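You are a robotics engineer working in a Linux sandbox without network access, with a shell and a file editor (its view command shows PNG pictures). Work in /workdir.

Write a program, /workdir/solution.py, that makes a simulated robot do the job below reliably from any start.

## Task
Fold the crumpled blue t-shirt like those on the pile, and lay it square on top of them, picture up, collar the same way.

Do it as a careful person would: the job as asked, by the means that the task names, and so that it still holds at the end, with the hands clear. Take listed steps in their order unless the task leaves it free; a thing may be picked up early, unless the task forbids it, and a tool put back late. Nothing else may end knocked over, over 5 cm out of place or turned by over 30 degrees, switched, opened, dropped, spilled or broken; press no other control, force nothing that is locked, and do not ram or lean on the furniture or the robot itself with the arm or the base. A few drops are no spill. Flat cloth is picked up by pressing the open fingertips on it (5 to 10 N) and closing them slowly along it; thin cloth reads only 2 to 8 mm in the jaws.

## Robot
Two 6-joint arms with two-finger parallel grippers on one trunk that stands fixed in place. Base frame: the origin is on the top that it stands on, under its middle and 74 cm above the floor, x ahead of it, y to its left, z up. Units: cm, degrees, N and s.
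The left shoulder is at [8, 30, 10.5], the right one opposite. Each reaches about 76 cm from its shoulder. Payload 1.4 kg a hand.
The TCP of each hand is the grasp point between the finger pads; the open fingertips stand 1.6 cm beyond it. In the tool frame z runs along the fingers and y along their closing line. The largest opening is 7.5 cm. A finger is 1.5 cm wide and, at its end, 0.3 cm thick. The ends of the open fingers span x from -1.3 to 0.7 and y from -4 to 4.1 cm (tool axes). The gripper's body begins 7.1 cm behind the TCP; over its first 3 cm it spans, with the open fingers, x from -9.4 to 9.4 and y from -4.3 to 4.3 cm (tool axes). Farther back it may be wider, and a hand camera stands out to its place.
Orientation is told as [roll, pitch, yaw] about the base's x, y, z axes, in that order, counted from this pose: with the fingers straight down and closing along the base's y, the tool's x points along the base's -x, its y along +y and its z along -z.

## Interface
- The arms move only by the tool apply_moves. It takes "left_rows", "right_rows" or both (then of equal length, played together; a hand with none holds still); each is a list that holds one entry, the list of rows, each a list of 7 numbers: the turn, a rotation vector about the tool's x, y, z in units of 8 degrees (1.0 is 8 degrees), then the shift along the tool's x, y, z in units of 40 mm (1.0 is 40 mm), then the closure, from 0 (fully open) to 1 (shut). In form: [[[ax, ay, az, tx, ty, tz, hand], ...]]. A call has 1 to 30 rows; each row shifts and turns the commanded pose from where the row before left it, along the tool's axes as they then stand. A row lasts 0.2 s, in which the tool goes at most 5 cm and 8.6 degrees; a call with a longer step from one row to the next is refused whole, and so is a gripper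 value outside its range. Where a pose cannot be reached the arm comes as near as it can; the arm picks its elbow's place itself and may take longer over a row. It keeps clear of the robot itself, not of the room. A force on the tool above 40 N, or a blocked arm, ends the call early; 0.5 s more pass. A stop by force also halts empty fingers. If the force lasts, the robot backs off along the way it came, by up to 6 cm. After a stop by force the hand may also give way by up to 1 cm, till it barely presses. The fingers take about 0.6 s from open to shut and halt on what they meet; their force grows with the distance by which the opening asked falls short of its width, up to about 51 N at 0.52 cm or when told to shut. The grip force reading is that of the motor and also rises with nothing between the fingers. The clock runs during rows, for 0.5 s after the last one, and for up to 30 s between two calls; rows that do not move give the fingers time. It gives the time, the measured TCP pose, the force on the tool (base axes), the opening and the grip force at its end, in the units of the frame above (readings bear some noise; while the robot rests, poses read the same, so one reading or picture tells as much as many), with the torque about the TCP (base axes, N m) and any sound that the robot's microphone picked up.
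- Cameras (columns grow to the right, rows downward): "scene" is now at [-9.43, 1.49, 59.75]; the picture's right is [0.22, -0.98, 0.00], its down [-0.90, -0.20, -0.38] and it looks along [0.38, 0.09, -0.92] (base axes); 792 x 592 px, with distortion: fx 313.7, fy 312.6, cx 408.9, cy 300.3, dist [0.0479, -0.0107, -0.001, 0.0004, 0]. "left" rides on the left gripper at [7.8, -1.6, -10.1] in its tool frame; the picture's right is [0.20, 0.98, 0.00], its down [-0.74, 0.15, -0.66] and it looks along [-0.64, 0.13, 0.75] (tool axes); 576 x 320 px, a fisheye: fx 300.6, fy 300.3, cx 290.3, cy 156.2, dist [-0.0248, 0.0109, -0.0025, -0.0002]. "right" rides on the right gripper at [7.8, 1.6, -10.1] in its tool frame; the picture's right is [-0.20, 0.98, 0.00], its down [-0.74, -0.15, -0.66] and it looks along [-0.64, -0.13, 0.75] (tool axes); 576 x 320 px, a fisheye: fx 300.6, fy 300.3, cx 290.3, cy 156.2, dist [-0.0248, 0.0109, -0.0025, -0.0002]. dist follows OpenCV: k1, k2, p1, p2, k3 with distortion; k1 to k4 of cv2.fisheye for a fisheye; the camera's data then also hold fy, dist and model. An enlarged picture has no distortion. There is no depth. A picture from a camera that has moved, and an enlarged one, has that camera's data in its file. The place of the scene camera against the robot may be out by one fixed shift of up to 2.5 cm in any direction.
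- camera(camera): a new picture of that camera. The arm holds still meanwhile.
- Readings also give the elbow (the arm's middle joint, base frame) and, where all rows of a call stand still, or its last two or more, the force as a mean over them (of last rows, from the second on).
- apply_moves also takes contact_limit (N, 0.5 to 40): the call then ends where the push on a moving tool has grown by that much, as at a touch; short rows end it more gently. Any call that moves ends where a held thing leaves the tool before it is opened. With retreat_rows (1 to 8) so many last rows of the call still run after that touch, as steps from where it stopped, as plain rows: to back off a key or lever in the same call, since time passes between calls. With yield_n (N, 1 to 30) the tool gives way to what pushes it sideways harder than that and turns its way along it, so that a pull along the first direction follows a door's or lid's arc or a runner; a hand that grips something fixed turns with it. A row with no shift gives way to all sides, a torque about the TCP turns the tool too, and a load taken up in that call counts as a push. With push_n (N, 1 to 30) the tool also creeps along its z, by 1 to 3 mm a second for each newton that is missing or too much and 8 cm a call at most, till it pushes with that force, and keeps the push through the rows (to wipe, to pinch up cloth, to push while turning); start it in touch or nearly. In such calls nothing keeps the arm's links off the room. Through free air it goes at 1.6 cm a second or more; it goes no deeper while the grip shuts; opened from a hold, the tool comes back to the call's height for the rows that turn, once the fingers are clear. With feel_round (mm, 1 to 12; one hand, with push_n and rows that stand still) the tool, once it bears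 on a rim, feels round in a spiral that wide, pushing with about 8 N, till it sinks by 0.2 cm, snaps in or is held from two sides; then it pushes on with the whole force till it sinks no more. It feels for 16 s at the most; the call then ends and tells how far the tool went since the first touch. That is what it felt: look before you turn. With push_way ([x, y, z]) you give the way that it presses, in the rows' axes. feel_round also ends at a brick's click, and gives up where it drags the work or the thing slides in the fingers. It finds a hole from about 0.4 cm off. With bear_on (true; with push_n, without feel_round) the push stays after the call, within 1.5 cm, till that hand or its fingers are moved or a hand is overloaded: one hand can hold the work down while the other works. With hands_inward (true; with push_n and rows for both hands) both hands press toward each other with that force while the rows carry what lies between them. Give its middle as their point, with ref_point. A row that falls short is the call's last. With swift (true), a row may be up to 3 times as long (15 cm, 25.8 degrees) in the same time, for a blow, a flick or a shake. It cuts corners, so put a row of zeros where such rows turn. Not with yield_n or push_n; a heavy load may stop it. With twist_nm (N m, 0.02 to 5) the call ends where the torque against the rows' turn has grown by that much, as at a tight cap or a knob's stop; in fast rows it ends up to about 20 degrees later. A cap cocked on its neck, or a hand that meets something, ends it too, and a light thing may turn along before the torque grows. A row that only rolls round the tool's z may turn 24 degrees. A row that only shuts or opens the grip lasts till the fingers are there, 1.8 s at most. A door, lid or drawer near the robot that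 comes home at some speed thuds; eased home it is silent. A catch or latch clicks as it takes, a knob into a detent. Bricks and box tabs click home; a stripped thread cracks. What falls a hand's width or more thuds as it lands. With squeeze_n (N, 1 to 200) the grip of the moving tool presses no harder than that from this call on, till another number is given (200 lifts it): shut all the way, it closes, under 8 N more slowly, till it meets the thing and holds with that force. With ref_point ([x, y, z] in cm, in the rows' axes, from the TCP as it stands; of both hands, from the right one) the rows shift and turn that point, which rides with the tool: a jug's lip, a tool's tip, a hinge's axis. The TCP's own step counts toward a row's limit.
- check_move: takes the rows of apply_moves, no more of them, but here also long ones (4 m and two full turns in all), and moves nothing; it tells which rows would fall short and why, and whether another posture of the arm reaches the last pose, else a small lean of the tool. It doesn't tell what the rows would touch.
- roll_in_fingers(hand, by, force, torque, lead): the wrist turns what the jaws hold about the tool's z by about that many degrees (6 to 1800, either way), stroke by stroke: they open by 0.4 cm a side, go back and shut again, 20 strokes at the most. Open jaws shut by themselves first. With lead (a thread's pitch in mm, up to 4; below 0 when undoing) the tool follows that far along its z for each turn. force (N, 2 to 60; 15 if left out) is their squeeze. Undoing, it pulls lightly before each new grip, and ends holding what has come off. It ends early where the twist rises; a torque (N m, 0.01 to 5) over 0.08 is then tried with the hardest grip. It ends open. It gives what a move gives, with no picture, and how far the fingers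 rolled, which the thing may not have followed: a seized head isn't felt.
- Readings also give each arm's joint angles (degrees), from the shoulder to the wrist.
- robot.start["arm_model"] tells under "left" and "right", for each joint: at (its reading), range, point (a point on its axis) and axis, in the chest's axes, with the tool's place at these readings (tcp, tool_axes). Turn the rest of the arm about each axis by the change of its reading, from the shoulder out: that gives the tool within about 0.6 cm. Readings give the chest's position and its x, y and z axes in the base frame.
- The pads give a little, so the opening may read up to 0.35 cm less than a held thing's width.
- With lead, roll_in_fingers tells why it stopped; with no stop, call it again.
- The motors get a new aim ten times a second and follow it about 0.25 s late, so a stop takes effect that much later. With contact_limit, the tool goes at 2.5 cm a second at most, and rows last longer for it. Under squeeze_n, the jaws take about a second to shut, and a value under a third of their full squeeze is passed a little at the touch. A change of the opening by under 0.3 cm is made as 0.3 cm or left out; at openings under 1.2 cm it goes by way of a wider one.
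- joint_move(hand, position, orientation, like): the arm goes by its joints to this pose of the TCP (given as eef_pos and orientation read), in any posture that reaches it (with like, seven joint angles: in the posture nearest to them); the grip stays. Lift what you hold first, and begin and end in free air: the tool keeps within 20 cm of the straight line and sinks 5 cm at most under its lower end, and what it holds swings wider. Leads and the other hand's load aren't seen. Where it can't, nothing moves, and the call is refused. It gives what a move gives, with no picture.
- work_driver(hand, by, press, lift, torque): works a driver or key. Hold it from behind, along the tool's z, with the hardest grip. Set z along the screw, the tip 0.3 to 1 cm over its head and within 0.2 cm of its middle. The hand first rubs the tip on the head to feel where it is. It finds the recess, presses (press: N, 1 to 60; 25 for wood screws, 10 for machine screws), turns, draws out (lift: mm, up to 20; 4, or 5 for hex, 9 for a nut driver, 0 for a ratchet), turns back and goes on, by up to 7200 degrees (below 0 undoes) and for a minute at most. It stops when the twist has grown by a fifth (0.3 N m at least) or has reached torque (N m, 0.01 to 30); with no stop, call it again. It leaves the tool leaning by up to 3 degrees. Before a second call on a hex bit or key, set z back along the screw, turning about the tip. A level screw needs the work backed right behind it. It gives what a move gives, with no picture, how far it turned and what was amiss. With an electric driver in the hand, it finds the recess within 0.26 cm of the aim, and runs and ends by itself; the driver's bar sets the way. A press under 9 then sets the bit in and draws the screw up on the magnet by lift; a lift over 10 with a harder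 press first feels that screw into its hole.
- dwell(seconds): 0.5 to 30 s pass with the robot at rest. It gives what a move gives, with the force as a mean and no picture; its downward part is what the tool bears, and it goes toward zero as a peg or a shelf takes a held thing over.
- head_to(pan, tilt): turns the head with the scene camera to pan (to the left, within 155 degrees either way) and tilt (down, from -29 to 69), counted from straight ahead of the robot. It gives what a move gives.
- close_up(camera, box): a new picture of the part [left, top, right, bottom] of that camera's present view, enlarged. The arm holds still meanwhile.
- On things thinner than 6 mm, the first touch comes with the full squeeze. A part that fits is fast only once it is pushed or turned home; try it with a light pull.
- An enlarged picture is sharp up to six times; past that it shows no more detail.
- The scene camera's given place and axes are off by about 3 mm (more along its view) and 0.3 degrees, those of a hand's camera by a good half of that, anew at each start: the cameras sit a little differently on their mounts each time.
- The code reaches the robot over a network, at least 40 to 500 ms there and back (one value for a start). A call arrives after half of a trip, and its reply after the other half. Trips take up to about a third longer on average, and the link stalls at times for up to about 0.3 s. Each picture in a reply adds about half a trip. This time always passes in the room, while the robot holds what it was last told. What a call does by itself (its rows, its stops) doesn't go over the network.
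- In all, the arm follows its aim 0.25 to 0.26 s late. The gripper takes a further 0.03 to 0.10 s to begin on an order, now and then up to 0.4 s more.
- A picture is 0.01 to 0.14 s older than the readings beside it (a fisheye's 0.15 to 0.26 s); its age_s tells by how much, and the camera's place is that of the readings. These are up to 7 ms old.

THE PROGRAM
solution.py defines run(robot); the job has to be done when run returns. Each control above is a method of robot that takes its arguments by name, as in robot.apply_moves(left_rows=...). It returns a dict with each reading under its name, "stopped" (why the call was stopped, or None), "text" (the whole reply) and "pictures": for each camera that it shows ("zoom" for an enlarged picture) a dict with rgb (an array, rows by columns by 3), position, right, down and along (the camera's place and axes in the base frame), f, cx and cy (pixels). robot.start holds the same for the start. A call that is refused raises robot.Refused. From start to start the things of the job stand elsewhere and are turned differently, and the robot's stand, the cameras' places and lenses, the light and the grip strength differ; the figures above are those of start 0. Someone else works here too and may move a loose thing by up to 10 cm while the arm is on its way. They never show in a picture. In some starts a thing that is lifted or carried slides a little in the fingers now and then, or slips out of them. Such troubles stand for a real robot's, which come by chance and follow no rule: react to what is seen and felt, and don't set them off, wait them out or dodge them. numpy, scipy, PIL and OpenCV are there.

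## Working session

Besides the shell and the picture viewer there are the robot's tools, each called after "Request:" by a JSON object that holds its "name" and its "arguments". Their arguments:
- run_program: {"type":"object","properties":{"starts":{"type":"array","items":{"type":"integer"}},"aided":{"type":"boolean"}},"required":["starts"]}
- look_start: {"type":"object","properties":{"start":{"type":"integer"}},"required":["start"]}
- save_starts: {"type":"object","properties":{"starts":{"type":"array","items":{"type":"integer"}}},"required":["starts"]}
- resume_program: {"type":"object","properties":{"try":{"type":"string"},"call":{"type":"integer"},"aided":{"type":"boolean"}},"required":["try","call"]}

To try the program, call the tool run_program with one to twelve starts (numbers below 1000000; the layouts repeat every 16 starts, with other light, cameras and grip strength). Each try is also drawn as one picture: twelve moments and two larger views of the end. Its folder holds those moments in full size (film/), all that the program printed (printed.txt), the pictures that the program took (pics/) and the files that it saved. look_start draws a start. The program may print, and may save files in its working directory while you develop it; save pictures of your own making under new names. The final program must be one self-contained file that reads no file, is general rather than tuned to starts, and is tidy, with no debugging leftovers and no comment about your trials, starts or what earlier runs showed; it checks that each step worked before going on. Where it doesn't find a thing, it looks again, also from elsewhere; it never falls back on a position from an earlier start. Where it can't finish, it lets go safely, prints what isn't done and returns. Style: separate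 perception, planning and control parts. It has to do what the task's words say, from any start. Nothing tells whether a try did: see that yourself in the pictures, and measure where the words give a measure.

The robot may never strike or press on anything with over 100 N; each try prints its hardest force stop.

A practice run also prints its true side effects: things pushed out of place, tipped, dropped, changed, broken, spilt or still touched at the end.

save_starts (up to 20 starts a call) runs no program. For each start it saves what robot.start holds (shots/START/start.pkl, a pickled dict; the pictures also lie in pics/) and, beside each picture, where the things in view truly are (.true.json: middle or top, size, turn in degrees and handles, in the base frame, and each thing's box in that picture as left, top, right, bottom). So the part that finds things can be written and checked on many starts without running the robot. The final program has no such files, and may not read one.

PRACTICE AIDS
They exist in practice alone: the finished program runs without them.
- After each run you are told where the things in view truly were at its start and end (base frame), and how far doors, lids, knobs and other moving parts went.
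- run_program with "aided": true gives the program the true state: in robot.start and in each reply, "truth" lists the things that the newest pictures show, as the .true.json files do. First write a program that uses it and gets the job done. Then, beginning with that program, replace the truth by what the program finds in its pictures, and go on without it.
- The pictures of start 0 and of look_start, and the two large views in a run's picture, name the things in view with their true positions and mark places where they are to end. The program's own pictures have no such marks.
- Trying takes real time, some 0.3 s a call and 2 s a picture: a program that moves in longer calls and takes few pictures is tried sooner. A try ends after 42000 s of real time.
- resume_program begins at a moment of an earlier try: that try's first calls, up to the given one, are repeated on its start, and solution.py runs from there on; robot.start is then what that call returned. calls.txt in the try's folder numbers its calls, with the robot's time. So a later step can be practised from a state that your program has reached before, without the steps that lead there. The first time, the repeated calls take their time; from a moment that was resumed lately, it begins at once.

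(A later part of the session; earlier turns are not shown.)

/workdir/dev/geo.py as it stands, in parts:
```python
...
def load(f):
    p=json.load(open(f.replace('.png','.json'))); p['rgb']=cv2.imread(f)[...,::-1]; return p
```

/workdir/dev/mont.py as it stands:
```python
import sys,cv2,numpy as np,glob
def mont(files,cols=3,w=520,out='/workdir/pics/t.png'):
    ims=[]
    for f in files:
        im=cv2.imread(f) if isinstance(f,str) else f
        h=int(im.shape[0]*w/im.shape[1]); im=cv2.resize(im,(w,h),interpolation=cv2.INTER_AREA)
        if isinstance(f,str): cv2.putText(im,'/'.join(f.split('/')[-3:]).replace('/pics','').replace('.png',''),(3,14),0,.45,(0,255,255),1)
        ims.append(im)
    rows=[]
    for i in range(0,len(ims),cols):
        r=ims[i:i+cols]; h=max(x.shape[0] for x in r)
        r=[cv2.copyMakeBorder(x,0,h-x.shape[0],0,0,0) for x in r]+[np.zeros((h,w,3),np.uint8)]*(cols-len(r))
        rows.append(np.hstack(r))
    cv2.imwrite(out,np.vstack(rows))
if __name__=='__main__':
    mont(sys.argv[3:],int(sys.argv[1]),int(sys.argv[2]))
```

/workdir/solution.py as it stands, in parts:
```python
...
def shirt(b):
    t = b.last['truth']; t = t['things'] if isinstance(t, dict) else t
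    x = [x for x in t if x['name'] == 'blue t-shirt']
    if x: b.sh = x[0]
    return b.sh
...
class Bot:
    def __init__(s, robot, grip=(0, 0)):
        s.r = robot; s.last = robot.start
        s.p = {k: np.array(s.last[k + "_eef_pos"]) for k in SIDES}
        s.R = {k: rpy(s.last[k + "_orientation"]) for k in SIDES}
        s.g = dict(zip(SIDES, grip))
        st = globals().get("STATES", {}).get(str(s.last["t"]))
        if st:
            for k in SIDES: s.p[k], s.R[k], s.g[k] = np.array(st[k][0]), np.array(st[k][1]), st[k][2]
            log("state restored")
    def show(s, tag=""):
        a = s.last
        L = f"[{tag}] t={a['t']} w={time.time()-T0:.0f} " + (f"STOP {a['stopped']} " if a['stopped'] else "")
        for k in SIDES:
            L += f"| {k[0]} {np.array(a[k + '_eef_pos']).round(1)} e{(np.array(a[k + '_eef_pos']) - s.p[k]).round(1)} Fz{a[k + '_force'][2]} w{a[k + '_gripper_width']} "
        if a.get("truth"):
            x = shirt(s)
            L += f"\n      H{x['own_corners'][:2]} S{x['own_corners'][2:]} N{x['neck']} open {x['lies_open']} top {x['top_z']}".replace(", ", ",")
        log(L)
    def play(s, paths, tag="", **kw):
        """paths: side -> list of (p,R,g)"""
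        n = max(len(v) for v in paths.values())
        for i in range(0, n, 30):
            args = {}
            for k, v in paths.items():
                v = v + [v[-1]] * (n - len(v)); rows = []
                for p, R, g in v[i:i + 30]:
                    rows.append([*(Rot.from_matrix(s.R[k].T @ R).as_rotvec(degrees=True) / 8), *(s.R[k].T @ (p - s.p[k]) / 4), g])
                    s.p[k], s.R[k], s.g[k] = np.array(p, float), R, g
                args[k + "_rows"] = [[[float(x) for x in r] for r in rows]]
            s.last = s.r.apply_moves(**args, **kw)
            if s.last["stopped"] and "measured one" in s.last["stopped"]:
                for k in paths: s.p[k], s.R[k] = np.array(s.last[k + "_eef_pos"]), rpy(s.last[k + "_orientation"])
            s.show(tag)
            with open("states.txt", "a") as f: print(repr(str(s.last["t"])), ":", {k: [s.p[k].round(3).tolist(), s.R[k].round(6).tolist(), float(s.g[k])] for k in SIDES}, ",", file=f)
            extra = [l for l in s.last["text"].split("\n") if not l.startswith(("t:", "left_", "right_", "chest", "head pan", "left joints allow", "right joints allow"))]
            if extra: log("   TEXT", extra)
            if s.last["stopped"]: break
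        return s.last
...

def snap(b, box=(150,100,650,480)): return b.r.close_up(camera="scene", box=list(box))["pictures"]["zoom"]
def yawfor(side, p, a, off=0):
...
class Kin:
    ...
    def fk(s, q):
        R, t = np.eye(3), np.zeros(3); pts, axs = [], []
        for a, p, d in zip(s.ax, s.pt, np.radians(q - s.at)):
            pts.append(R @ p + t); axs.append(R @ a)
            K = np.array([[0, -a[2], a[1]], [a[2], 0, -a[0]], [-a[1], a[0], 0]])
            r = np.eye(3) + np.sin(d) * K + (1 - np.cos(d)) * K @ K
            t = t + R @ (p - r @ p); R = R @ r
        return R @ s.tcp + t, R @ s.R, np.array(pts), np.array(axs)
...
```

View /workdir/pics/t.png

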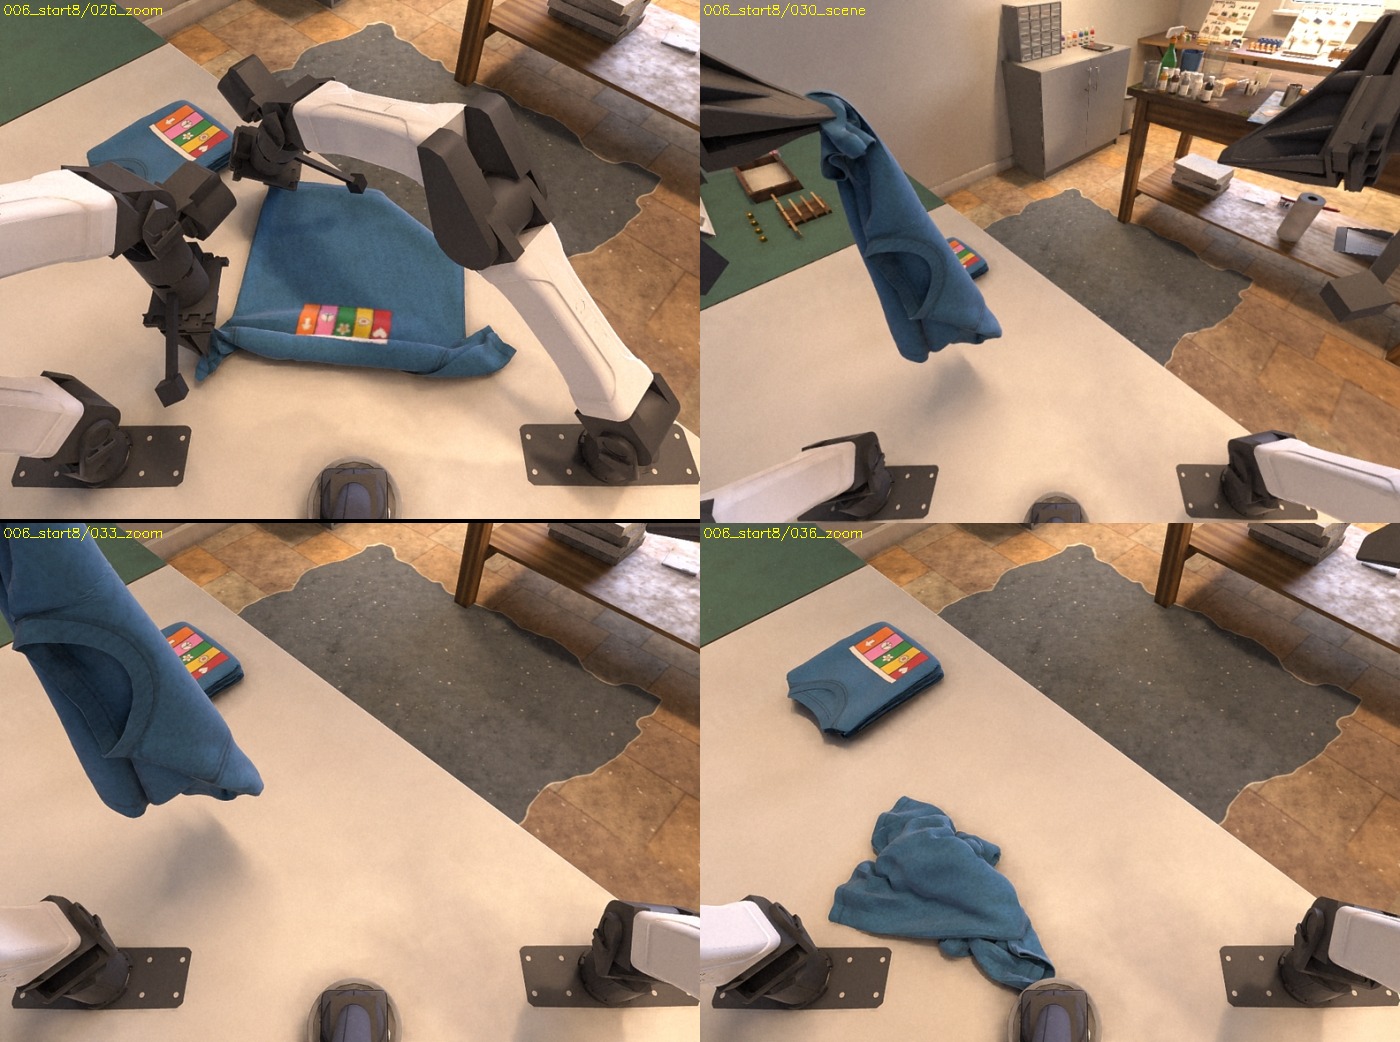

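```bash
mkdir -p /workdir/src; cd /workdir/src; cat > a_head.py <<'EOF'
import itertools

import cv2
import numpy as np
from scipy import ndimage, optimize
from scipy.spatial.transform import Rotation

SIDES = ("left", "right")
TOOL_DOWN = np.diag([-1.0, 1.0, -1.0])


def unit(degrees):
    a = np.radians(degrees)
    return np.stack([np.cos(a), np.sin(a)], -1)


def heading(v):
    return np.degrees(np.arctan2(v[..., 1], v[..., 0]))


def wrap(degrees, period=360.0):
    return (degrees + period / 2) % period - period / 2


def norm(v):
    return np.linalg.norm(v, axis=-1)


def turn2(degrees):
    c, s = unit(degrees)
    return np.array([[c, -s], [s, c]])


def segment_distance(p, a, b):
    ab = b - a
    t = np.clip(((p - a) * ab).sum(-1) / ((ab * ab).sum(-1) + 1e-9), 0, 1)
    return norm(p - a - t[..., None] * ab)


EOF
cat > d_motion.py <<'EOF'
# ======================================================================
# Planning: arm motion
# ======================================================================

def tool_axes(yaw, lean):
    """Tool axes with a level closing line; the fingers lean toward the heading yaw."""
    yaw, lean = np.broadcast_arrays(np.radians(yaw), np.radians(lean))
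    c, s, cl, sl = np.cos(yaw), np.sin(yaw), np.cos(lean), np.sin(lean)
    x = np.stack([-c * cl, -s * cl, -sl], -1)
    y = np.stack([-s, c, 0 * c], -1)
    z = np.stack([c * sl, s * sl, -cl], -1)
    return np.stack([x, y, z], -1)


class ArmModel:
    """Closed-form kinematics of one arm, and balls that cover its links."""

    MAST = np.array([[0.0, 0.0, 0.0], [-16.0, 0.0, 58.0]])
    HAND_RADII = np.array([2.8, 5.0, 4.5, 2.0, 1.2])
    RADII = np.r_[HAND_RADII, 4.5, 4.0, 4.0, 5.0, 4.0, 1.0]

    def __init__(self, start, side):
        model = start["arm_model"][side]
        chest = np.array(start["chest position"])
        point = np.array(model["point"]) + chest
        tcp, axes = np.array(model["tcp"]) + chest, np.array(model["tool_axes"]).T
        self.base = point[0, :2]
        self.shoulder = np.array([norm(point[1, :2] - self.base), point[1, 2]])
        self.upper, self.fore = norm(point[3] - point[1]), norm(point[4] - point[3])
        wrist = point[6] + axes[:, 2] * ((point[5] - point[6]) @ axes[:, 2])
        self.wrist, self.neck = axes.T @ (wrist - tcp), norm(wrist - point[4])
        fore = point[4] - point[3]
        at = model["at"]
        self.crank = np.degrees(np.arctan2(fore[2], norm(fore[:2]))) + at[1] + at[3]
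        self.limits = np.array(model["range"])[[1, 3, 4, 5, 6]]
        eye = start["pictures"][side]["position"]
        eye = axes.T @ (np.array(eye) - tcp)
        x = self.wrist[0]
        self.hand = np.array([[x / 3, 0, -4.5], [x, 0, -9.5], self.wrist, eye, eye * [0.4, 0.5, 1.15]])

    def solve(self, p, axes):
        """Returns the margin to the joint limits (degrees) and the balls' centres."""
        hand = p[..., None, :] + np.einsum("...ij,kj->...ki", axes, self.hand)
        flat = hand[..., 2, :2] - self.base
        r = norm(flat) + 1e-9
        out = np.concatenate([flat / r[..., None], 0 * r[..., None]], -1)
        up = np.array([0.0, 0.0, 1.0])
        across = np.cross(up, out)
        z = axes[..., 2]
        pitch = np.arctan2((z * out).sum(-1), -z[..., 2])
        sway = np.degrees(np.arcsin(np.clip((z * across).sum(-1), -1, 1)))
        axis5 = out * np.cos(pitch)[..., None] + up * np.sin(pitch)[..., None]
        roll = np.degrees(np.arctan2((axes[..., 1] * axis5).sum(-1), -(axes[..., 0] * axis5).sum(-1)))
        dr = r - self.neck * np.sin(pitch) - self.shoulder[0]
        dz = hand[..., 2, 2] + self.neck * np.cos(pitch) - self.shoulder[1]
        d = np.hypot(dr, dz)
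        rise = np.arctan2(dz, dr) + np.arccos(
            np.clip((d * d + self.upper ** 2 - self.fore ** 2) / (2 * d * self.upper), -1, 1))
        er, ez = self.upper * np.cos(rise), self.upper * np.sin(rise)
        q2 = 90 - np.degrees(rise)
        q3 = self.crank - q2 - np.degrees(np.arctan2(dz - ez, dr - er))
        q = np.stack([q2, q3, 180 - np.degrees(pitch) - q2 - q3, 90 + sway, roll], -1)
        margin = np.minimum(q - self.limits[:, 0], self.limits[:, 1] - q).min(-1)
        margin = np.minimum(margin, 8 * (self.upper + self.fore - d))
        margin = np.minimum(margin, 2 * (r - 4))

        def place(a, b):
            return np.r_[self.base, 0] + out * (a + self.shoulder[0])[..., None] + up * (b + self.shoulder[1])[..., None]

        joint4, elbow = place(dr, dz), place(er, ez)
        links = [joint4, (2 * joint4 + elbow) / 3, (joint4 + 2 * elbow) / 3, elbow, place(er / 2, ez / 2), p + 0 * elbow]
        return margin, np.concatenate([hand, np.stack(links, -2)], -2)

    def trouble(self, p, axes, room):
        """Zero for a pose that is well within reach and clear of the mast, the room and the arm itself."""
        margin, balls = self.solve(p, axes)
        hand = balls[..., :5, :]
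        foot = np.r_[self.base, 0.0]
        shoulder = np.r_[self.base, self.shoulder[1]]
        gaps = [
            (segment_distance(balls, *self.MAST) - self.RADII - 4.5).min(-1),
            (segment_distance(hand, foot, shoulder) - self.HAND_RADII - 6.0).min(-1),
            (segment_distance(hand, shoulder, balls[..., 8:9, :]) - self.HAND_RADII - 4.5).min(-1),
            (hand[..., 1:, 2] - room.floor(hand[..., 1:, :2]) - self.HAND_RADII[1:] + 0.2).min(-1),
            (room.wall_distance(balls[..., :2]) - self.RADII - 0.5).min(-1),
        ]
        return np.maximum(0, 4 - margin) / 4 + sum(np.maximum(0, -g) for g in gaps)


def plan_attitudes(model, room, points, yaws, leans, first):
    """Yaw and lean along a path: near the wished ones, smooth, and free of trouble."""
    cell = 5.0
    azimuth = heading(points[:, :2] - model.base)
    low, high = min(azimuth.min() - 115, first[0]), max(azimuth.max() + 115, first[0])
    yaw_grid = yaws[-1] + cell * np.arange(np.floor((low - yaws[-1]) / cell), np.ceil((high - yaws[-1]) / cell) + 1)
    lean_grid = np.arange(-30, 121, cell)
    yaw, lean = np.meshgrid(yaw_grid, lean_grid, indexing="ij")
    axes = tool_axes(yaw, lean)
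    total = 50 * ((yaw - first[0]) ** 2 + (lean - first[1]) ** 2) / cell ** 2
    steps = list(itertools.product(range(-2, 3), repeat=2))
    choices = []
    for i in range(1, len(points)):
        padded = np.pad(total, 2, constant_values=1e12)
        options = np.stack([padded[2 + a:2 + a + yaw.shape[0], 2 + b:2 + b + yaw.shape[1]] + 0.6 * (a * a + b * b)
                            for a, b in steps])
        choices.append(options.argmin(0))
        weight = 8 if i == len(points) - 1 else 1
        total = (options.min(0) + 300 * model.trouble(points[i], axes, room)
                 + weight * (((yaw - yaws[i]) / 10) ** 2 + np.abs(lean - leans[i]) / 8))
    at = np.array(np.unravel_index(total.argmin(), total.shape))
    path = []
    for choice in choices[::-1]:
        path.append((yaw[tuple(at)], lean[tuple(at)]))
        at = at + steps[choice[tuple(at)]]
    path = np.array([first] + path[::-1])
    smooth = ndimage.uniform_filter1d(path, 3, axis=0, mode="nearest")
    smooth[[0, -1]] = path[[0, -1]]
    return smooth


def plan_motion(models, room, poses, ways, speed):
    """Turns way points (x, y, z, yaw, lean, grip; None keeps) into one such pose per row and hand."""
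    tables = {}
    for side, way in ways.items():
        rows = [poses[side]]
        for goal in way:
            rows.append([old if new is None else new for new, old in zip(goal, rows[-1])])
        tables[side] = np.array(rows, float)
    scale = np.array([1.5, 1.5, 1.5, 5.0, 5.0, 0.3])
    counts = np.ceil(np.max([norm(np.diff(t, axis=0) / scale) for t in tables.values()], 0) + 1e-6).astype(int)
    knots = np.r_[0, np.cumsum(counts)]
    ticks = np.arange(knots[-1] + 1)
    dense, cost = {}, np.full(knots[-1], 1e-6)
    for side, table in tables.items():
        path = np.stack([np.interp(ticks, knots, column) for column in table.T], 1)
        path[:, 3:5] = plan_attitudes(models[side], room, path[:, :3], path[:, 3], path[:, 4], table[0, 3:5])
        step = np.diff(path, axis=0)
        cost = np.max([cost, norm(step[:, :3]) / (0.2 * speed), norm(step[:, 3:5]) / 7.5, np.abs(step[:, 5]) / 0.3], 0)
        dense[side] = path
    clock = np.r_[0, np.cumsum(cost)]
    count = int(np.ceil(clock[-1]))
    pace = np.r_[0.3, 0.7, np.ones(count - 2), 0.7, 0.3] if count > 2 else np.ones(count)
    times = np.cumsum(pace) / pace.sum() * clock[-1]
    return {side: np.stack([np.interp(times, clock, column) for column in path.T], 1) for side, path in dense.items()}


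def hands_gap(models, poses):
    """Least distance between the two arms at these poses."""
    balls = [models[s].solve(poses[s][..., :3], tool_axes(poses[s][..., 3], poses[s][..., 4]))[1] for s in SIDES]
    gaps = norm(balls[0][..., :, None, :] - balls[1][..., None, :, :]) - ArmModel.RADII[:, None] - ArmModel.RADII
    return gaps.min((-1, -2))


EOF
cat > e_control.py <<'EOF'
# ======================================================================
# Control
# ======================================================================

OPENING = 7.5
TIP = 1.6


def goal(xy=(None, None), z=None, yaw=None, lean=0.0, width=None):
    return xy[0], xy[1], z, yaw, lean, None if width is None else 1 - width / OPENING


class Interrupted(Exception):
    """A move ended early."""


class Hands:
    """Moves the arms along planned paths and keeps track of their commanded poses."""

    def __init__(self, robot, room):
        self.robot, self.room, self.reading = robot, room, robot.start
        self.models = {side: ArmModel(robot.start, side) for side in SIDES}
        self.pose, self.axes = {}, {}
        for side in SIDES:
            self.adopt_reading(side, 1 - self.width(side) / OPENING)

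    def position(self, side):
        return np.array(self.reading[side + "_eef_pos"])

    def width(self, side):
        return self.reading[side + "_gripper_width"]

    def holds(self, side):
        return 0.08 < self.width(side) < 2.0 and self.pose[side][5] > 0.95

    def adopt_reading(self, side, grip):
        axes = Rotation.from_euler("xyz", self.reading[side + "_orientation"], degrees=True).as_matrix() @ TOOL_DOWN
        yaw = heading(axes[:2, 1]) - 90
        yaw = wrap(yaw - self.azimuth(side, self.position(side))) + self.azimuth(side, self.position(side))
        lean = np.degrees(np.arctan2(axes[:2, 2] @ unit(yaw), -axes[2, 2]))
        self.pose[side], self.axes[side] = np.r_[self.position(side), yaw, lean, np.clip(grip, 0, 1)], axes

    def azimuth(self, side, xy):
        return float(heading(np.asarray(xy[:2]) - self.models[side].base))

    def play(self, paths, **options):
        """Runs one pose per row; raises Interrupted where the robot ends the rows early."""
        count = len(next(iter(paths.values())))
        for first in range(0, count, 30):
            rows = {}
            for side, path in paths.items():
                steps = []
                for pose in path[first:first + 30]:
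                    axes, old = tool_axes(pose[3], pose[4]), self.axes[side]
                    turn = Rotation.from_matrix(old.T @ axes).as_rotvec(degrees=True) / 8
                    shift = old.T @ (pose[:3] - self.pose[side][:3]) / 4
                    steps.append([float(v) for v in (*turn, *shift, np.clip(pose[5], 0, 1))])
                    self.pose[side], self.axes[side] = np.array(pose), axes
                rows[side + "_rows"] = [steps]
            self.reading = self.robot.apply_moves(**rows, **options)
            trace(self)  # DEV
            if self.reading["stopped"] or "out of reach" in self.reading["text"]:
                for side in paths:
                    self.adopt_reading(side, self.pose[side][5])
                raise Interrupted(self.reading["stopped"] or "out of reach")

    def move(self, speed=20.0, rest=0, **ways):
        paths = plan_motion(self.models, self.room, self.pose, ways, speed)
        audit(self, paths)  # DEV
        self.play({side: np.vstack([path] + [path[-1:]] * rest) for side, path in paths.items()})

    def pinch(self, grasps, width=3.0, ground=0.0, approach=9.0):
        """Presses the open fingertips on the cloth at side -> (xy, yaw) and closes them along it."""
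        hover = ground + TIP + 2.2
        self.move(**{side: [goal(self.pose[side][:2], max(self.pose[side][2], ground + approach), lean=None),
                            goal(xy, ground + approach, yaw, width=width), goal(xy, hover, yaw)]
                     for side, (xy, yaw) in grasps.items()})
        paths = {}
        for side, (xy, _) in grasps.items():
            pose = self.pose[side]
            lag = np.clip(pose[:2] - self.position(side)[:2], -0.6, 0.6)
            depth = 0.5 + 0.012 * norm(pose[:2] - self.models[side].base)
            low = ground + TIP * np.cos(np.radians(pose[4])) - depth
            aim = xy + 0.6 * lag - TIP * np.sin(np.radians(pose[4])) * unit(pose[3])
            heights = [low + 1.6, low + 0.7, low + 0.2, low + 0.1, low, low - 0.1, low, low - 0.1, low, low]
            grips = np.r_[[pose[5]] * 4, np.linspace(pose[5], 1, 6)[1:], 1]
            paths[side] = np.array([[*aim, z, pose[3], pose[4], g] for z, g in zip(heights, grips)])
        self.play(paths)
        return {side: self.holds(side) for side in grasps}


EOF
cat > ../dev/devtools.py <<'EOF'
import time
np.set_printoptions(precision=1, suppress=True, linewidth=220)
T0 = time.time()
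TAG = [""]
def log(*a):
    with open("log.txt", "a") as f: print(*a, file=f)
def truth(h):
    t = h.reading.get('truth')
    if t:
        t = t['things'] if isinstance(t, dict) else t
        x = [x for x in t if x['name'] == 'blue t-shirt']
        if x: h.sh = x[0]
    return getattr(h, 'sh', None)
def trace(h):
    import traceback
    a = h.reading
    names = [f.name for f in traceback.extract_stack()[:-2] if f.filename.endswith('solution.py') or f.filename.startswith('<')][-3:]
    L = f"[{'>'.join(names)}] t={a['t']} w={time.time()-T0:.0f} " + (f"STOP {a['stopped']} " if a['stopped'] else "")
    for k in SIDES:
        L += f"| {k[0]} {h.position(k)} e{h.position(k) - h.pose[k][:3]} y{h.pose[k][3]:.0f} l{h.pose[k][4]:.0f} F{a[k + '_force'][2]} w{a[k + '_gripper_width']} "
    x = truth(h)
    if x: L += f"\n      H{x['own_corners'][:2]} S{x['own_corners'][2:]} N{x['neck']} open {x['lies_open']} top {x['top_z']}".replace(", ", ",")
    log(L)
    extra = [l for l in a["text"].split("\n") if not l.startswith(("t:", "left_", "right_", "chest", "head pan", "left joints allow", "right joints allow"))]
    if extra: log("   TEXT", extra)
    with open("states.txt", "a") as f: print(repr(str(a["t"])), ":", {k: h.pose[k].round(4).tolist() for k in SIDES}, ",", file=f)
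def audit(h, paths):
    n = len(next(iter(paths.values())))
    full = {k: paths.get(k, np.tile(h.pose[k], (n, 1))) for k in SIDES}
    g = hands_gap(h.models, full).min()
    tr = {k: float(h.models[k].trouble(p[:, :3], tool_axes(p[:, 3], p[:, 4]), h.room).max().round(1)) for k, p in paths.items()}
    if g < 1.5 or max(tr.values()) > 0.5: log(f"   audit gap {g:.1f} trouble {tr}")
def restore(h):
    st = globals().get("STATES", {})
    ts = [t for t in st if float(t) <= h.reading.get("t", 0) + 1e-6]
    if ts:
        t = max(ts, key=float)
        for k in SIDES: h.pose[k] = np.array(st[t][k]); h.axes[k] = tool_axes(*h.pose[k][3:5])
        log("state restored", t)
def snap(h, box=(150, 100, 650, 480)): return h.robot.close_up(camera="scene", box=list(box))["pictures"]["zoom"]
EOF
cat > ../dev/fakeroom.py <<'EOF'
class Room:
    wall_y = 100
    def floor(self, xy): return np.zeros(xy.shape[:-1])
    def wall_distance(self, xy): return self.wall_y - xy[..., 1]
def yawfor(h, side, p, a, off=0):
    az = h.azimuth(side, p) + off; return az + wrap(a - az, 180)
def park(h, width=4.5, sides=SIDES):
    h.move(speed=22, **{k: [goal(h.pose[k][:2], max(h.pose[k][2], 12), lean=None, width=width), goal((24, 30 if k == 'left' else -30), 22, 0)] for k in sides})
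def release(h, sides=SIDES, width=3.5):
    h.play({k: np.array([h.pose[k] + [0, 0, .15 * i, 0, 0, -width / 7.5 * min(1, i / 2)] for i in (1, 2, 3)]) for k in sides})
EOF
cd ../dev; cat > mk.sh <<'EOF'
#!/bin/bash
cd /workdir/dev
{ cat ../src/a_head.py ../src/d_motion.py ../src/e_control.py devtools.py fakeroom.py; if [ -n "$2" ]; then echo "STATES = {"; cat ../runs/$2/states.txt; echo "}"; fi; cat $1; } > ../solution.py; python3 -m py_compile ../solution.py; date
EOF
cat ../src/a_head.py ../src/d_motion.py ../src/e_control.py devtools.py fakeroom.py > lib2.py; python3 -c "
from lib2 import *
import pickle, lib
st=pickle.load(open('../shots/0/start.pkl','rb'))
for side in SIDES:
    m=ArmModel(st,side); print(m.__dict__)
    K=lib.Kin(st,side); rng=np.random.default_rng(0)
    for i in range(5):
        q=np.array([rng.uniform(-60,60),rng.uniform(-20,50),rng.uniform(40,120),rng.uniform(30,85),rng.uniform(50,130),rng.uniform(-110,110)])
        p,R,pts,_=K.fk(q); mg,b=m.solve(p,R); print(q,mg.round(1),np.minimum(q-K.lim[:,0],K.lim[:,1]-q).min().round(1),b[8]-pts[2],b[5]-pts[3])
ms={s:ArmModel(st,s) for s in SIDES}
t=time.time()
P=plan_motion(ms,Room(),{'right':np.array([22,-12,1,100,0,1])},{'right':[goal((22,-12),15),goal((24,18),52,60)]},18); print(time.time()-t); print(P['right'])
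"
```

```text
{'base': array([ 6.01, 30.  ]), 'shoulder': array([ 2.  , 10.51]), 'upper': np.float64(26.401825694447727), 'fore': np.float64(25.215909660371164), 'wrist': array([ -4.4 ,  -0.  , -16.63]), 'neck': np.float64(7.401069137358748), 'crank': np.float64(103.76447749288482), 'limits': array([[ -88.,  118.],
       [   2.,  175.],
       [ -88.,   88.],
       [   2.,  178.],
       [-118.,  118.]]), 'hand': array([[ -1.47,   0.  ,  -4.5 ],
       [ -4.4 ,   0.  ,  -9.5 ],
       [ -4.4 ,  -0.  , -16.63],
       [  7.75,  -1.62, -10.05],
       [  3.1 ,  -0.81, -11.56]])}
[ 16.44  -1.11  43.28  30.91 115.06  90.81] 13.6 27.2 [0.01 0.   0.  ] [0. 0. 0.]
[  12.8    31.06   83.49   81.43  115.27 -109.4 ] 6.6 6.6 [ 0.01  0.   -0.  ] [ 0. -0. -0.]
[ 42.89 -17.65  98.37  39.66 119.05   9.12] 39.2 48.3 [0.01 0.   0.  ] [ 0.01 -0.    0.  ]
[-24.03   9.59  42.27  36.84 103.65  32.38] 12.7 40.3 [ 0.01  0.01 -0.  ] [0. 0. 0.]
[ 13.85   6.86 119.78  83.95 104.84  33.1 ] 4.1 4.1 [ 0.01  0.   -0.  ] [ 0. -0. -0.]
{'base': array([  6.01, -30.  ]), 'shoulder': array([ 2.  , 10.51]), 'upper': np.float64(26.403946674692406), 'fore': np.float64(25.223865683118436), 'wrist': array([ -4.4 ,   0.01, -16.63]), 'neck': np.float64(7.397826715693353), 'crank': np.float64(103.76511181207697), 'limits': array([[ -88.,  118.],
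       [   2.,  175.],
       [ -88.,   88.],
       [   2.,  178.],
       [-118.,  118.]]), 'hand': array([[ -1.47,   0.  ,  -4.5 ],
       [ -4.4 ,   0.  ,  -9.5 ],
       [ -4.4 ,   0.01, -16.63],
       [  7.85,   1.63, -10.03],
       [  3.14,   0.82, -11.53]])}
[ 16.44  -1.11  43.28  30.91 115.06  90.81] 13.6 27.2 [-0.   -0.01 -0.  ] [ 0. -0. -0.]
[  12.8    31.06   83.49   81.43  115.27 -109.4 ] 6.6 6.6 [-0.   -0.01  0.  ] [-0. -0. -0.]
[ 42.89 -17.65  98.37  39.66 119.05   9.12] 39.2 48.3 [ 0.   -0.01 -0.  ] [ 0. -0. -0.]
[-24.03   9.59  42.27  36.84 103.65  32.38] 12.7 40.3 [-0.01 -0.    0.  ] [-0. -0. -0.]
[ 13.85   6.86 119.78  83.95 104.84  33.1 ] 4.0 4.1 [-0.   -0.01  0.  ] [-0. -0.  0.]
0.23616695404052734
[[ 22.   -12.     2.04 100.     0.     1.  ]
 [ 22.   -12.     4.47 100.     0.     1.  ]
 [ 22.   -12.     7.93 100.     0.     1.  ]
 [ 22.   -12.    11.4  100.     0.     1.  ]
 [ 22.   -12.    14.86 100.     0.     1.  ]
 [ 22.12 -10.15  17.29  98.27   5.19   1.  ]
 [ 22.22  -8.75  19.01  95.7   11.92   1.  ]
 [ 22.35  -6.76  21.47  93.72  17.95   1.  ]
 [ 22.47  -4.95  23.69  89.17  22.92   1.  ]
 [ 22.6   -3.04  26.05  85.25  28.09   1.  ]
 [ 22.74  -0.97  28.6   85.    33.77   1.  ]
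 [ 22.87   1.12  31.18  82.61  39.06   1.  ]
 [ 23.02   3.3   33.87  78.61  43.06   1.  ]
 [ 23.14   5.09  36.08  73.99  48.01   1.  ]
 [ 23.26   6.86  38.26  70.43  54.14   1.  ]
 [ 23.39   8.8   40.65  70.    61.26   1.  ]
 [ 23.52  10.76  43.07  69.94  68.46   1.  ]
 [ 23.63  12.52  45.25  66.71  74.92   1.  ]
 [ 23.76  14.38  47.54  64.97  81.73   1.  ]
 [ 23.88  16.14  49.71  61.74  88.19   1.  ]
 [ 23.96  17.41  51.27  60.    92.83   1.  ]
 [ 24.    18.    52.    60.    95.     1.  ]]
```

```bash
cd /workdir/dev; cat > e4.py <<'EOF'
STATES={"44.6":{'left':[18,20,3,0,0,1],'right':[18,-20,3,0,0,1]}}
def run(robot):
    h = Hands(robot,Room()); restore(h)
    release(h,['right'])
    q=np.array((48.0,12.3))
    log(h.pinch({'right':(q,h.azimuth('right',q))},width=3))
    h.move(left=[goal((19,20),12),goal((22,22),35,-10),goal((22,18),50,-30)],right=[goal((45,10),12),goal((38,-5),35,10),goal((22,-16),46,-20)],speed=18,rest=3)
    robot.head_to(pan=0,tilt=45); robot.camera(camera='scene'); robot.head_to(pan=0,tilt=58)
    h.move(left=[goal((14,18),48,-40),goal((14,18),36,-40),goal((36,18),14,-30),goal((45,18),4,-30)],right=[goal((14,-16),44,20),goal((14,-16),31,20),goal((30,-15),11,0),goal((36,-13),3,-20)],speed=15)
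    snap(h)
    release(h); park(h)
    snap(h)
EOF
./mk.sh e4.py
```

```text
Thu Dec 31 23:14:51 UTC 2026
```

Request:
{"name": "resume_program", "arguments": {"try": "005_start8", "call": 14, "aided": true}}

```text
start 8: the program crashed; ended at 45 s after 0 calls; force stops 0; side effects: shirt is still touched; picture: runs/007_start8/film.png
truly, at the start (base frame, cm): blue t-shirt middle [32.6, 6.7, 2.4], its own corners (two of the hem, then the upper outer ends) [[31.2, 4.1, 0.1], [33.6, 4.9, 0.1], [34.2, 11.9, 0.1], [37.5, 0.1, 0.7]], the middle of its top edge [28.2, 10.8, 1.0], 23% lying open; folded blue t-shirt middle [53.3, 32.3, 3.1], turned 46.0 degrees; folded blue t-shirt middle [54.0, 32.8, 1.0], turned 44.0 degrees
truly, at the end (base frame, cm): blue t-shirt middle [27.3, 0.2, 0.6], its own corners (two of the hem, then the upper outer ends) [[41.8, -11.7, -8.5], [47.7, 13.3, 0.7], [15.6, 19.0, 1.4], [20.3, -18.1, 0.8]], the middle of its top edge [21.5, 1.6, 0.3], 66% lying open; folded blue t-shirt middle [53.3, 32.3, 3.1], turned 46.0 degrees; folded blue t-shirt middle [54.0, 32.8, 1.0], turned 44.0 degrees
Traceback (most recent call last):
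  File "solution.py", line 336, in run
    h = Hands(robot,Room()); restore(h)
  File "solution.py", line 214, in __init__
    self.models = {side: ArmModel(robot.start, side) for side in SIDES}
                         ~~~~~~~~^^^^^^^^^^^^^^^^^^^
  File "solution.py", line 75, in __init__
    eye = start["pictures"][side]["position"]
          ~~~~~~~~~~~~~~~~~^^^^^^
KeyError: 'left'
```

```bash
cd /workdir/runs; d=$(ls -d * | tail -1); echo $d; cat $d/log.txt; cd ..; python3 dev/mont.py 2 700 $(ls runs/$d/pics/*{zoom,scene}.png | sort | tail -3)
```

```text
007_start8cat: 007_start8/log.txt: No such file or directory
ls: cannot access 'runs/007_start8/pics/*zoom.png': No such file or directory
ls: cannot access 'runs/007_start8/pics/*scene.png': No such file or directory
Traceback (most recent call last):
  File "/workdir/dev/mont.py", line 16, in <module>
    mont(sys.argv[3:],int(sys.argv[1]),int(sys.argv[2]))
    ~~~~^^^^^^^^^^^^^^^^^^^^^^^^^^^^^^^^^^^^^^^^^^^^^^^^
  File "/workdir/dev/mont.py", line 14, in mont
    cv2.imwrite(out,np.vstack(rows))
                    ~~~~~~~~~^^^^^^
ValueError: need at least one array to concatenate
```

View /workdir/pics/t.png

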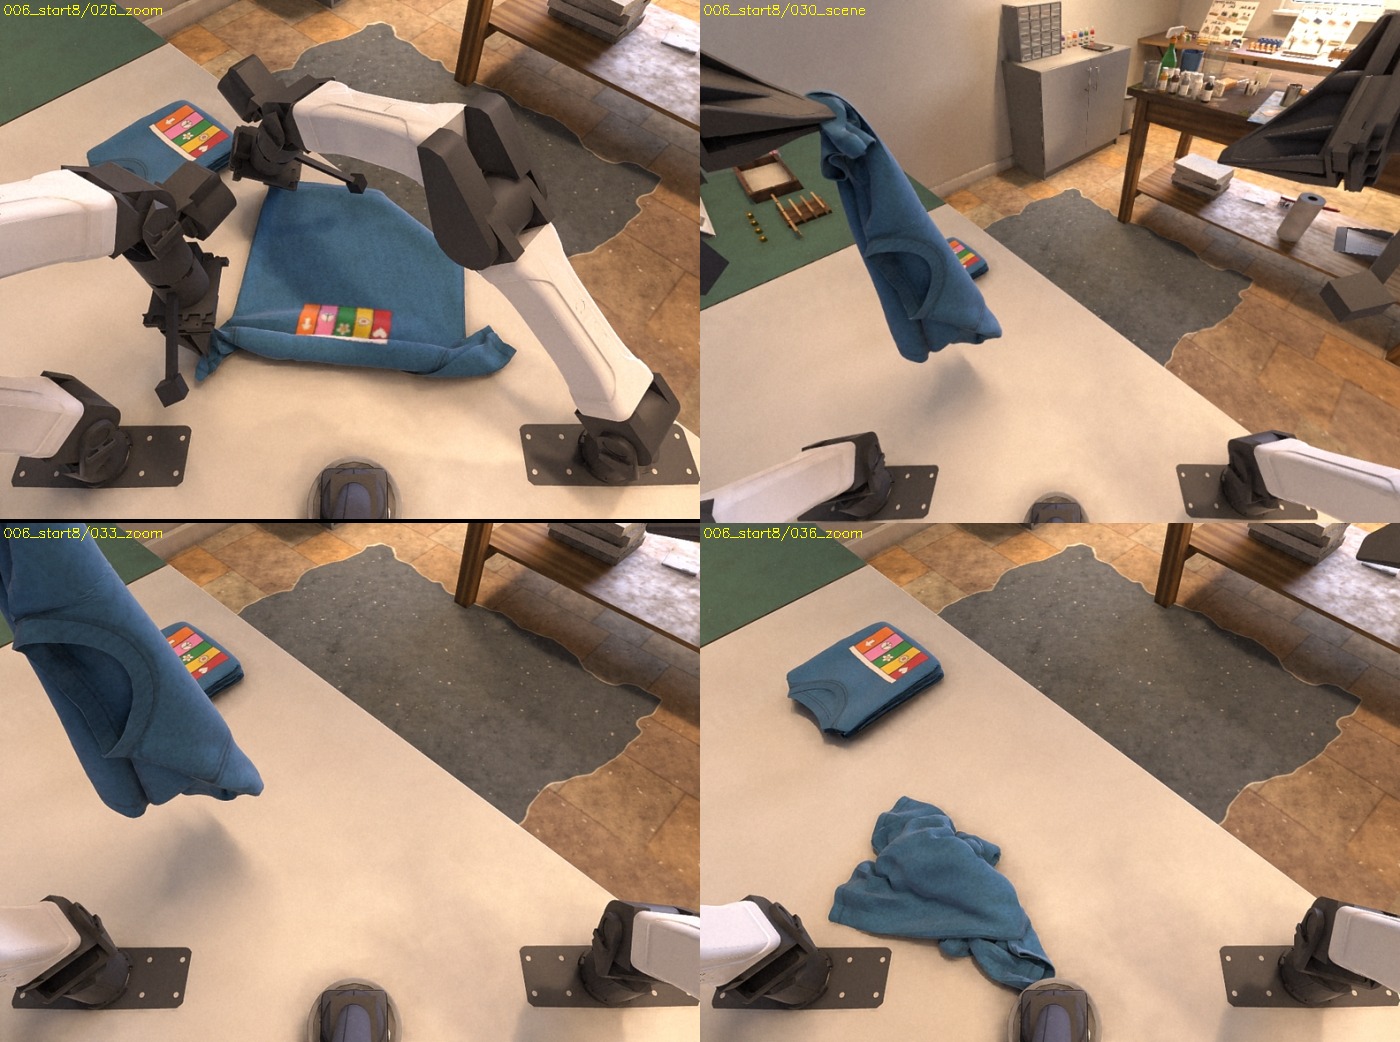

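```bash
cd /workdir/dev; python3 - <<'EOF'
p='../src/d_motion.py'; s=open(p).read()
s=s.replace('''        eye = start["pictures"][side]["position"]
        eye = axes.T @ (np.array(eye) - tcp)
''','''        eye = np.array([7.8, -1.6 * np.sign(self.base[1]), -10.1])
''')
open(p,'w').write(s)
EOF
cat > mock.py <<'EOF'
import pickle,sys,os,runpy,copy,numpy as np
from scipy.spatial.transform import Rotation as Rot
R0=np.diag([-1.,1,-1])
class Refused(Exception): pass
class Mock:
    Refused=Refused
    def __init__(s,n=8,t=0,state=None):
        s.start=pickle.load(open(f'/workdir/shots/{n}/start.pkl','rb')); s.start['t']=t
        import json; s.start['truth']=json.load(open(f'/workdir/shots/{n}/pics/000_scene.true.json'))['things']
        s.r=dict(s.start); s.pics=s.start['pictures']
        s.p={k:np.array(s.r[k+'_eef_pos']) for k in('left','right')}; s.R={k:Rot.from_euler('xyz',s.r[k+'_orientation'],degrees=True).as_matrix()@R0 for k in s.p}
        if state:
            for k in s.p:
                s.p[k]=np.array(state[k][:3],float); s.R[k]=Rot.from_euler('yz',[-state[k][4],state[k][3]],degrees=True).as_matrix()@R0
    def apply_moves(s,**kw):
        s.r=dict(s.r); s.r['text']=''
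        for k in s.p:
            if k+'_rows' in kw:
                rows=kw[k+'_rows'][0]; assert 1<=len(rows)<=30; f=3 if kw.get('swift') else 1
                for r in rows:
                    assert np.linalg.norm(r[:3])*8<8.6*f and np.linalg.norm(r[3:6])*4<5*f and 0<=r[6]<=1,(k,r)
                    s.p[k]=s.p[k]+s.R[k]@np.array(r[3:6])*4; s.R[k]=s.R[k]@Rot.from_rotvec(np.array(r[:3])*8,degrees=True).as_matrix()
                s.r[k+'_eef_pos']=list(s.p[k]); s.r[k+'_orientation']=list(Rot.from_matrix(s.R[k]@R0).as_euler('xyz',degrees=True)); s.r[k+'_gripper_width']=round(max(.3,7.5*(1-r[6])),2)
        s.r['t']=round(s.r['t']+.2*len(rows)+.8,1); return s.r
    def head_to(s,**k): return s.r
    def dwell(s,**k): return s.r
    def camera(s,camera): return dict(s.r,pictures=s.pics)
    def close_up(s,camera,box): return dict(s.r,pictures={'zoom':s.pics[camera]})
if __name__=='__main__':
    os.makedirs('/tmp/mock',exist_ok=True); os.chdir('/tmp/mock'); os.system('rm -f *')
    g=runpy.run_path('/workdir/solution.py'); t=float(sys.argv[2]) if len(sys.argv)>2 else 0
    ts=[x for x in g.get('STATES',{}) if float(x)<=t]
    g['run'](Mock(int(sys.argv[1]),t,g['STATES'][max(ts,key=float)] if ts else None)); os.system("grep -v '   H' log.txt | cut -c1-200")
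EOF
cat > show.sh <<'EOF'
#!/bin/bash
# show.sh n cols w : log + last n pictures of the last run
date; cd /workdir/runs; d=$(ls -d * | tail -1); echo $d; cat $d/log.txt | cut -c1-260; cd ..; rm -f pics/t.png; python3 dev/mont.py $2 $3 $(ls runs/$d/pics/*.png | sort | tail -$1)
EOF
chmod +x show.sh; ./mk.sh e4.py; python3 mock.py 8 44.6
```

```text
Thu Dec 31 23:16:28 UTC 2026
state restored 44.6
[run>release] t=46.0 w=0 | l [39.6 29.5 11.3] e[21.6  9.5  8.3] y0 l0 F-0.3 w7.51 | r [ 18.  -20.    3.5] e[0. 0. 0.] y0 l0 F-0.6 w3.5 
   TEXT ['']
[run>pinch>move] t=50.2 w=0 | l [39.6 29.5 11.3] e[21.6  9.5  8.3] y0 l0 F-0.3 w7.51 | r [48.  12.3  3.8] e[ 0. -0.  0.] y45 l35 F-0.6 w3.0 
   TEXT ['']
[run>pinch] t=53.0 w=0 | l [39.6 29.5 11.3] e[21.6  9.5  8.3] y0 l0 F-0.3 w7.51 | r [47.4 11.6  0.1] e[ 0. -0.  0.] y45 l35 F-0.6 w0.3 
   TEXT ['']
{'right': np.True_}
[run>move] t=59.0 w=1 | l [22. 18. 50.] e[0. 0. 0.] y-20 l80 F-0.3 w0.3 | r [ 22. -16.  46.] e[ 0.  0. -0.] y10 l85 F-0.6 w0.3 
   TEXT ['']
   audit gap 21.4 trouble {'left': 49.6, 'right': 1.4}
[run>move] t=65.8 w=1 | l [33. 18. 17.] e[0. 0. 0.] y-30 l6 F-0.3 w0.3 | r [ 27.8 -15.1  13.8] e[ 0.  0. -0.] y3 l0 F-0.6 w0.3 
   TEXT ['']
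[run>move] t=68.0 w=1 | l [45. 18.  4.] e[0. 0. 0.] y-30 l0 F-0.3 w0.3 | r [ 36. -13.   3.] e[ 0.  0. -0.] y-20 l0 F-0.6 w0.3 
   TEXT ['']
[run>release] t=69.4 w=1 | l [45.  18.   4.5] e[0. 0. 0.] y-30 l0 F-0.3 w3.5 | r [ 36.  -13.    3.4] e[ 0.  0. -0.] y-20 l0 F-0.6 w3.5 
   TEXT ['']
[run>park>move] t=72.4 w=2 | l [24. 30. 22.] e[ 0.  0. -0.] y0 l20 F-0.3 w4.5 | r [ 24. -30.  22.] e[-0.  0.  0.] y0 l20 F-0.6 w4.5 
   TEXT ['']
```

Request:
{"name": "resume_program", "arguments": {"try": "005_start8", "call": 14, "aided": true}}

```text
start 8: the program crashed; ended at 66 s after 8 calls; force stops 0; side effects: shirt is still touched; picture: runs/008_start8/film.png
truly, at the start (base frame, cm): blue t-shirt middle [32.6, 6.7, 2.4], its own corners (two of the hem, then the upper outer ends) [[31.2, 4.1, 0.1], [33.6, 4.9, 0.1], [34.2, 11.9, 0.1], [37.5, 0.1, 0.7]], the middle of its top edge [28.2, 10.8, 1.0], 23% lying open; folded blue t-shirt middle [53.3, 32.3, 3.1], turned 46.0 degrees; folded blue t-shirt middle [54.0, 32.8, 1.0], turned 44.0 degrees
truly, at the end (base frame, cm): blue t-shirt middle [21.0, 6.8, 31.5], its own corners (two of the hem, then the upper outer ends) [[24.3, -11.5, 15.8], [23.2, -14.5, 44.4], [20.2, 16.6, 44.4], [16.2, 13.3, 9.5]], the middle of its top edge [25.2, 16.4, 31.4], 15% lying open
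Traceback (most recent call last):
  File "solution.py", line 341, in run
    h.move(left=[goal((14,18),48,-40),goal((14,18),36,-40),goal((36,18),14,-30),goal((45,18),4,-30)],right=[goal((14,-16),44,20),goal((14,-16),31,20),goal((30,-15),11,0),goal((36,-13),3,-20)],speed=15)
    ~~~~~~^^^^^^^^^^^^^^^^^^^^^^^^^^^^^^^^^^^^^^^^^^^^^^^^^^^^^^^^^^^^^^^^^^^^^^^^^^^^^^^^^^^^^^^^^^^^^^^^^^^^^^^^^^^^^^^^^^^^^^^^^^^^^^^^^^^^^^^^^^^^^^^^^^^^^^^^^^^^^^^^^^^^^^^^^^^^^^^^^^^^^^^^^^^^^^^
  File "solution.py", line 261, in move
    self.play({side: np.vstack([path] + [path[-1:]] * rest) for side, path in paths.items()})
    ~~~~~~~~~^^^^^^^^^^^^^^^^^^^^^^^^^^^^^^^^^^^^^^^^^^^^^^^^^^^^^^^^^^^^^^^^^^^^^^^^^^^^^^^^
  File "solution.py", line 256, in play
    raise Interrupted(self.reading["stopped"] or "out of reach")
<run_path>.Interrupted: out of reach
```

```bash
/workdir/dev/show.sh 3 3 520
```

```text
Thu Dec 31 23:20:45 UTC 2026
008_start8
state restored 44.6
[_run_code>run>release] t=46.1 w=52 | l [18.3 19.6  3.2] e[ 0.3 -0.4  0.2] y0 l0 F0.2 w0.3 | r [ 18.1 -19.9   3.3] e[ 0.1  0.1 -0.1] y0 l0 F-0.5 w3.54 
      H[[41.7,-11.7,-8.3],[47.7,13.3,0.5]] S[[15.6,19.1,1.3],[20.5,-17.1,1.5]] N[21.5,2.2,0.2] open 0.67 top 3.7
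[run>pinch>move] t=50.5 w=84 | l [18.3 19.6  3.2] e[ 0.3 -0.4  0.2] y0 l0 F0.1 w0.3 | r [48.  12.2  4.8] e[ 0.  -0.1  1. ] y45 l35 F0.9 w2.94 
      H[[41.7,-11.7,-8.3],[47.7,13.3,0.5]] S[[15.6,19.1,1.3],[20.5,-17.1,1.4]] N[21.5,2.3,0.2] open 0.67 top 3.7
[_run_code>run>pinch] t=53.4 w=107 | l [18.3 19.6  3.2] e[ 0.3 -0.4  0.2] y0 l0 F0.1 w0.3 | r [48.1 12.8  2.5] e[0.7 1.1 2.4] y45 l35 F4.4 w0.16 
      H[[41.6,-11.0,-8.3],[48.9,12.8,0.1]] S[[15.6,19.2,1.3],[20.5,-17.1,1.5]] N[21.6,2.4,0.2] open 0.67 top 3.7
{'right': np.True_}
[_run_code>run>move] t=60.0 w=154 | l [21.9 17.2 49.6] e[-0.1 -0.8 -0.4] y-20 l80 F-1.6 w0.3 | r [ 22.  -15.   45.7] e[-0.   1.  -0.3] y10 l85 F-0.9 w0.16 
      H[[26.8,-9.4,16.4],[25.0,-14.6,44.5]] S[[21.4,15.7,47.3],[19.1,12.5,12.2]] N[26.7,16.7,34.4] open 0.15 top 53.2
   audit gap 21.4 trouble {'left': 49.6, 'right': 1.4}
[_run_code>run>move] t=65.8 w=195 | l [20.4 17.6 49.5] e[-12.5  -0.4  32.5] y-30 l6 F1.1 w0.3 | r [ 20.2 -15.2  45.5] e[-7.6 -0.  31.7] y3 l0 F0.8 w0.16 
      H[[23.7,-11.3,15.8],[23.2,-14.5,44.4]] S[[20.0,16.5,44.5],[15.1,12.9,9.8]] N[24.7,16.2,31.5] open 0.15 top 50.2
   TEXT ["left hand out of reach, approached as far as the arm can: row 4 (row 4: the arm can't take that pose from this posture; short by 0.3 cm and 6.0 degrees)"]
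```

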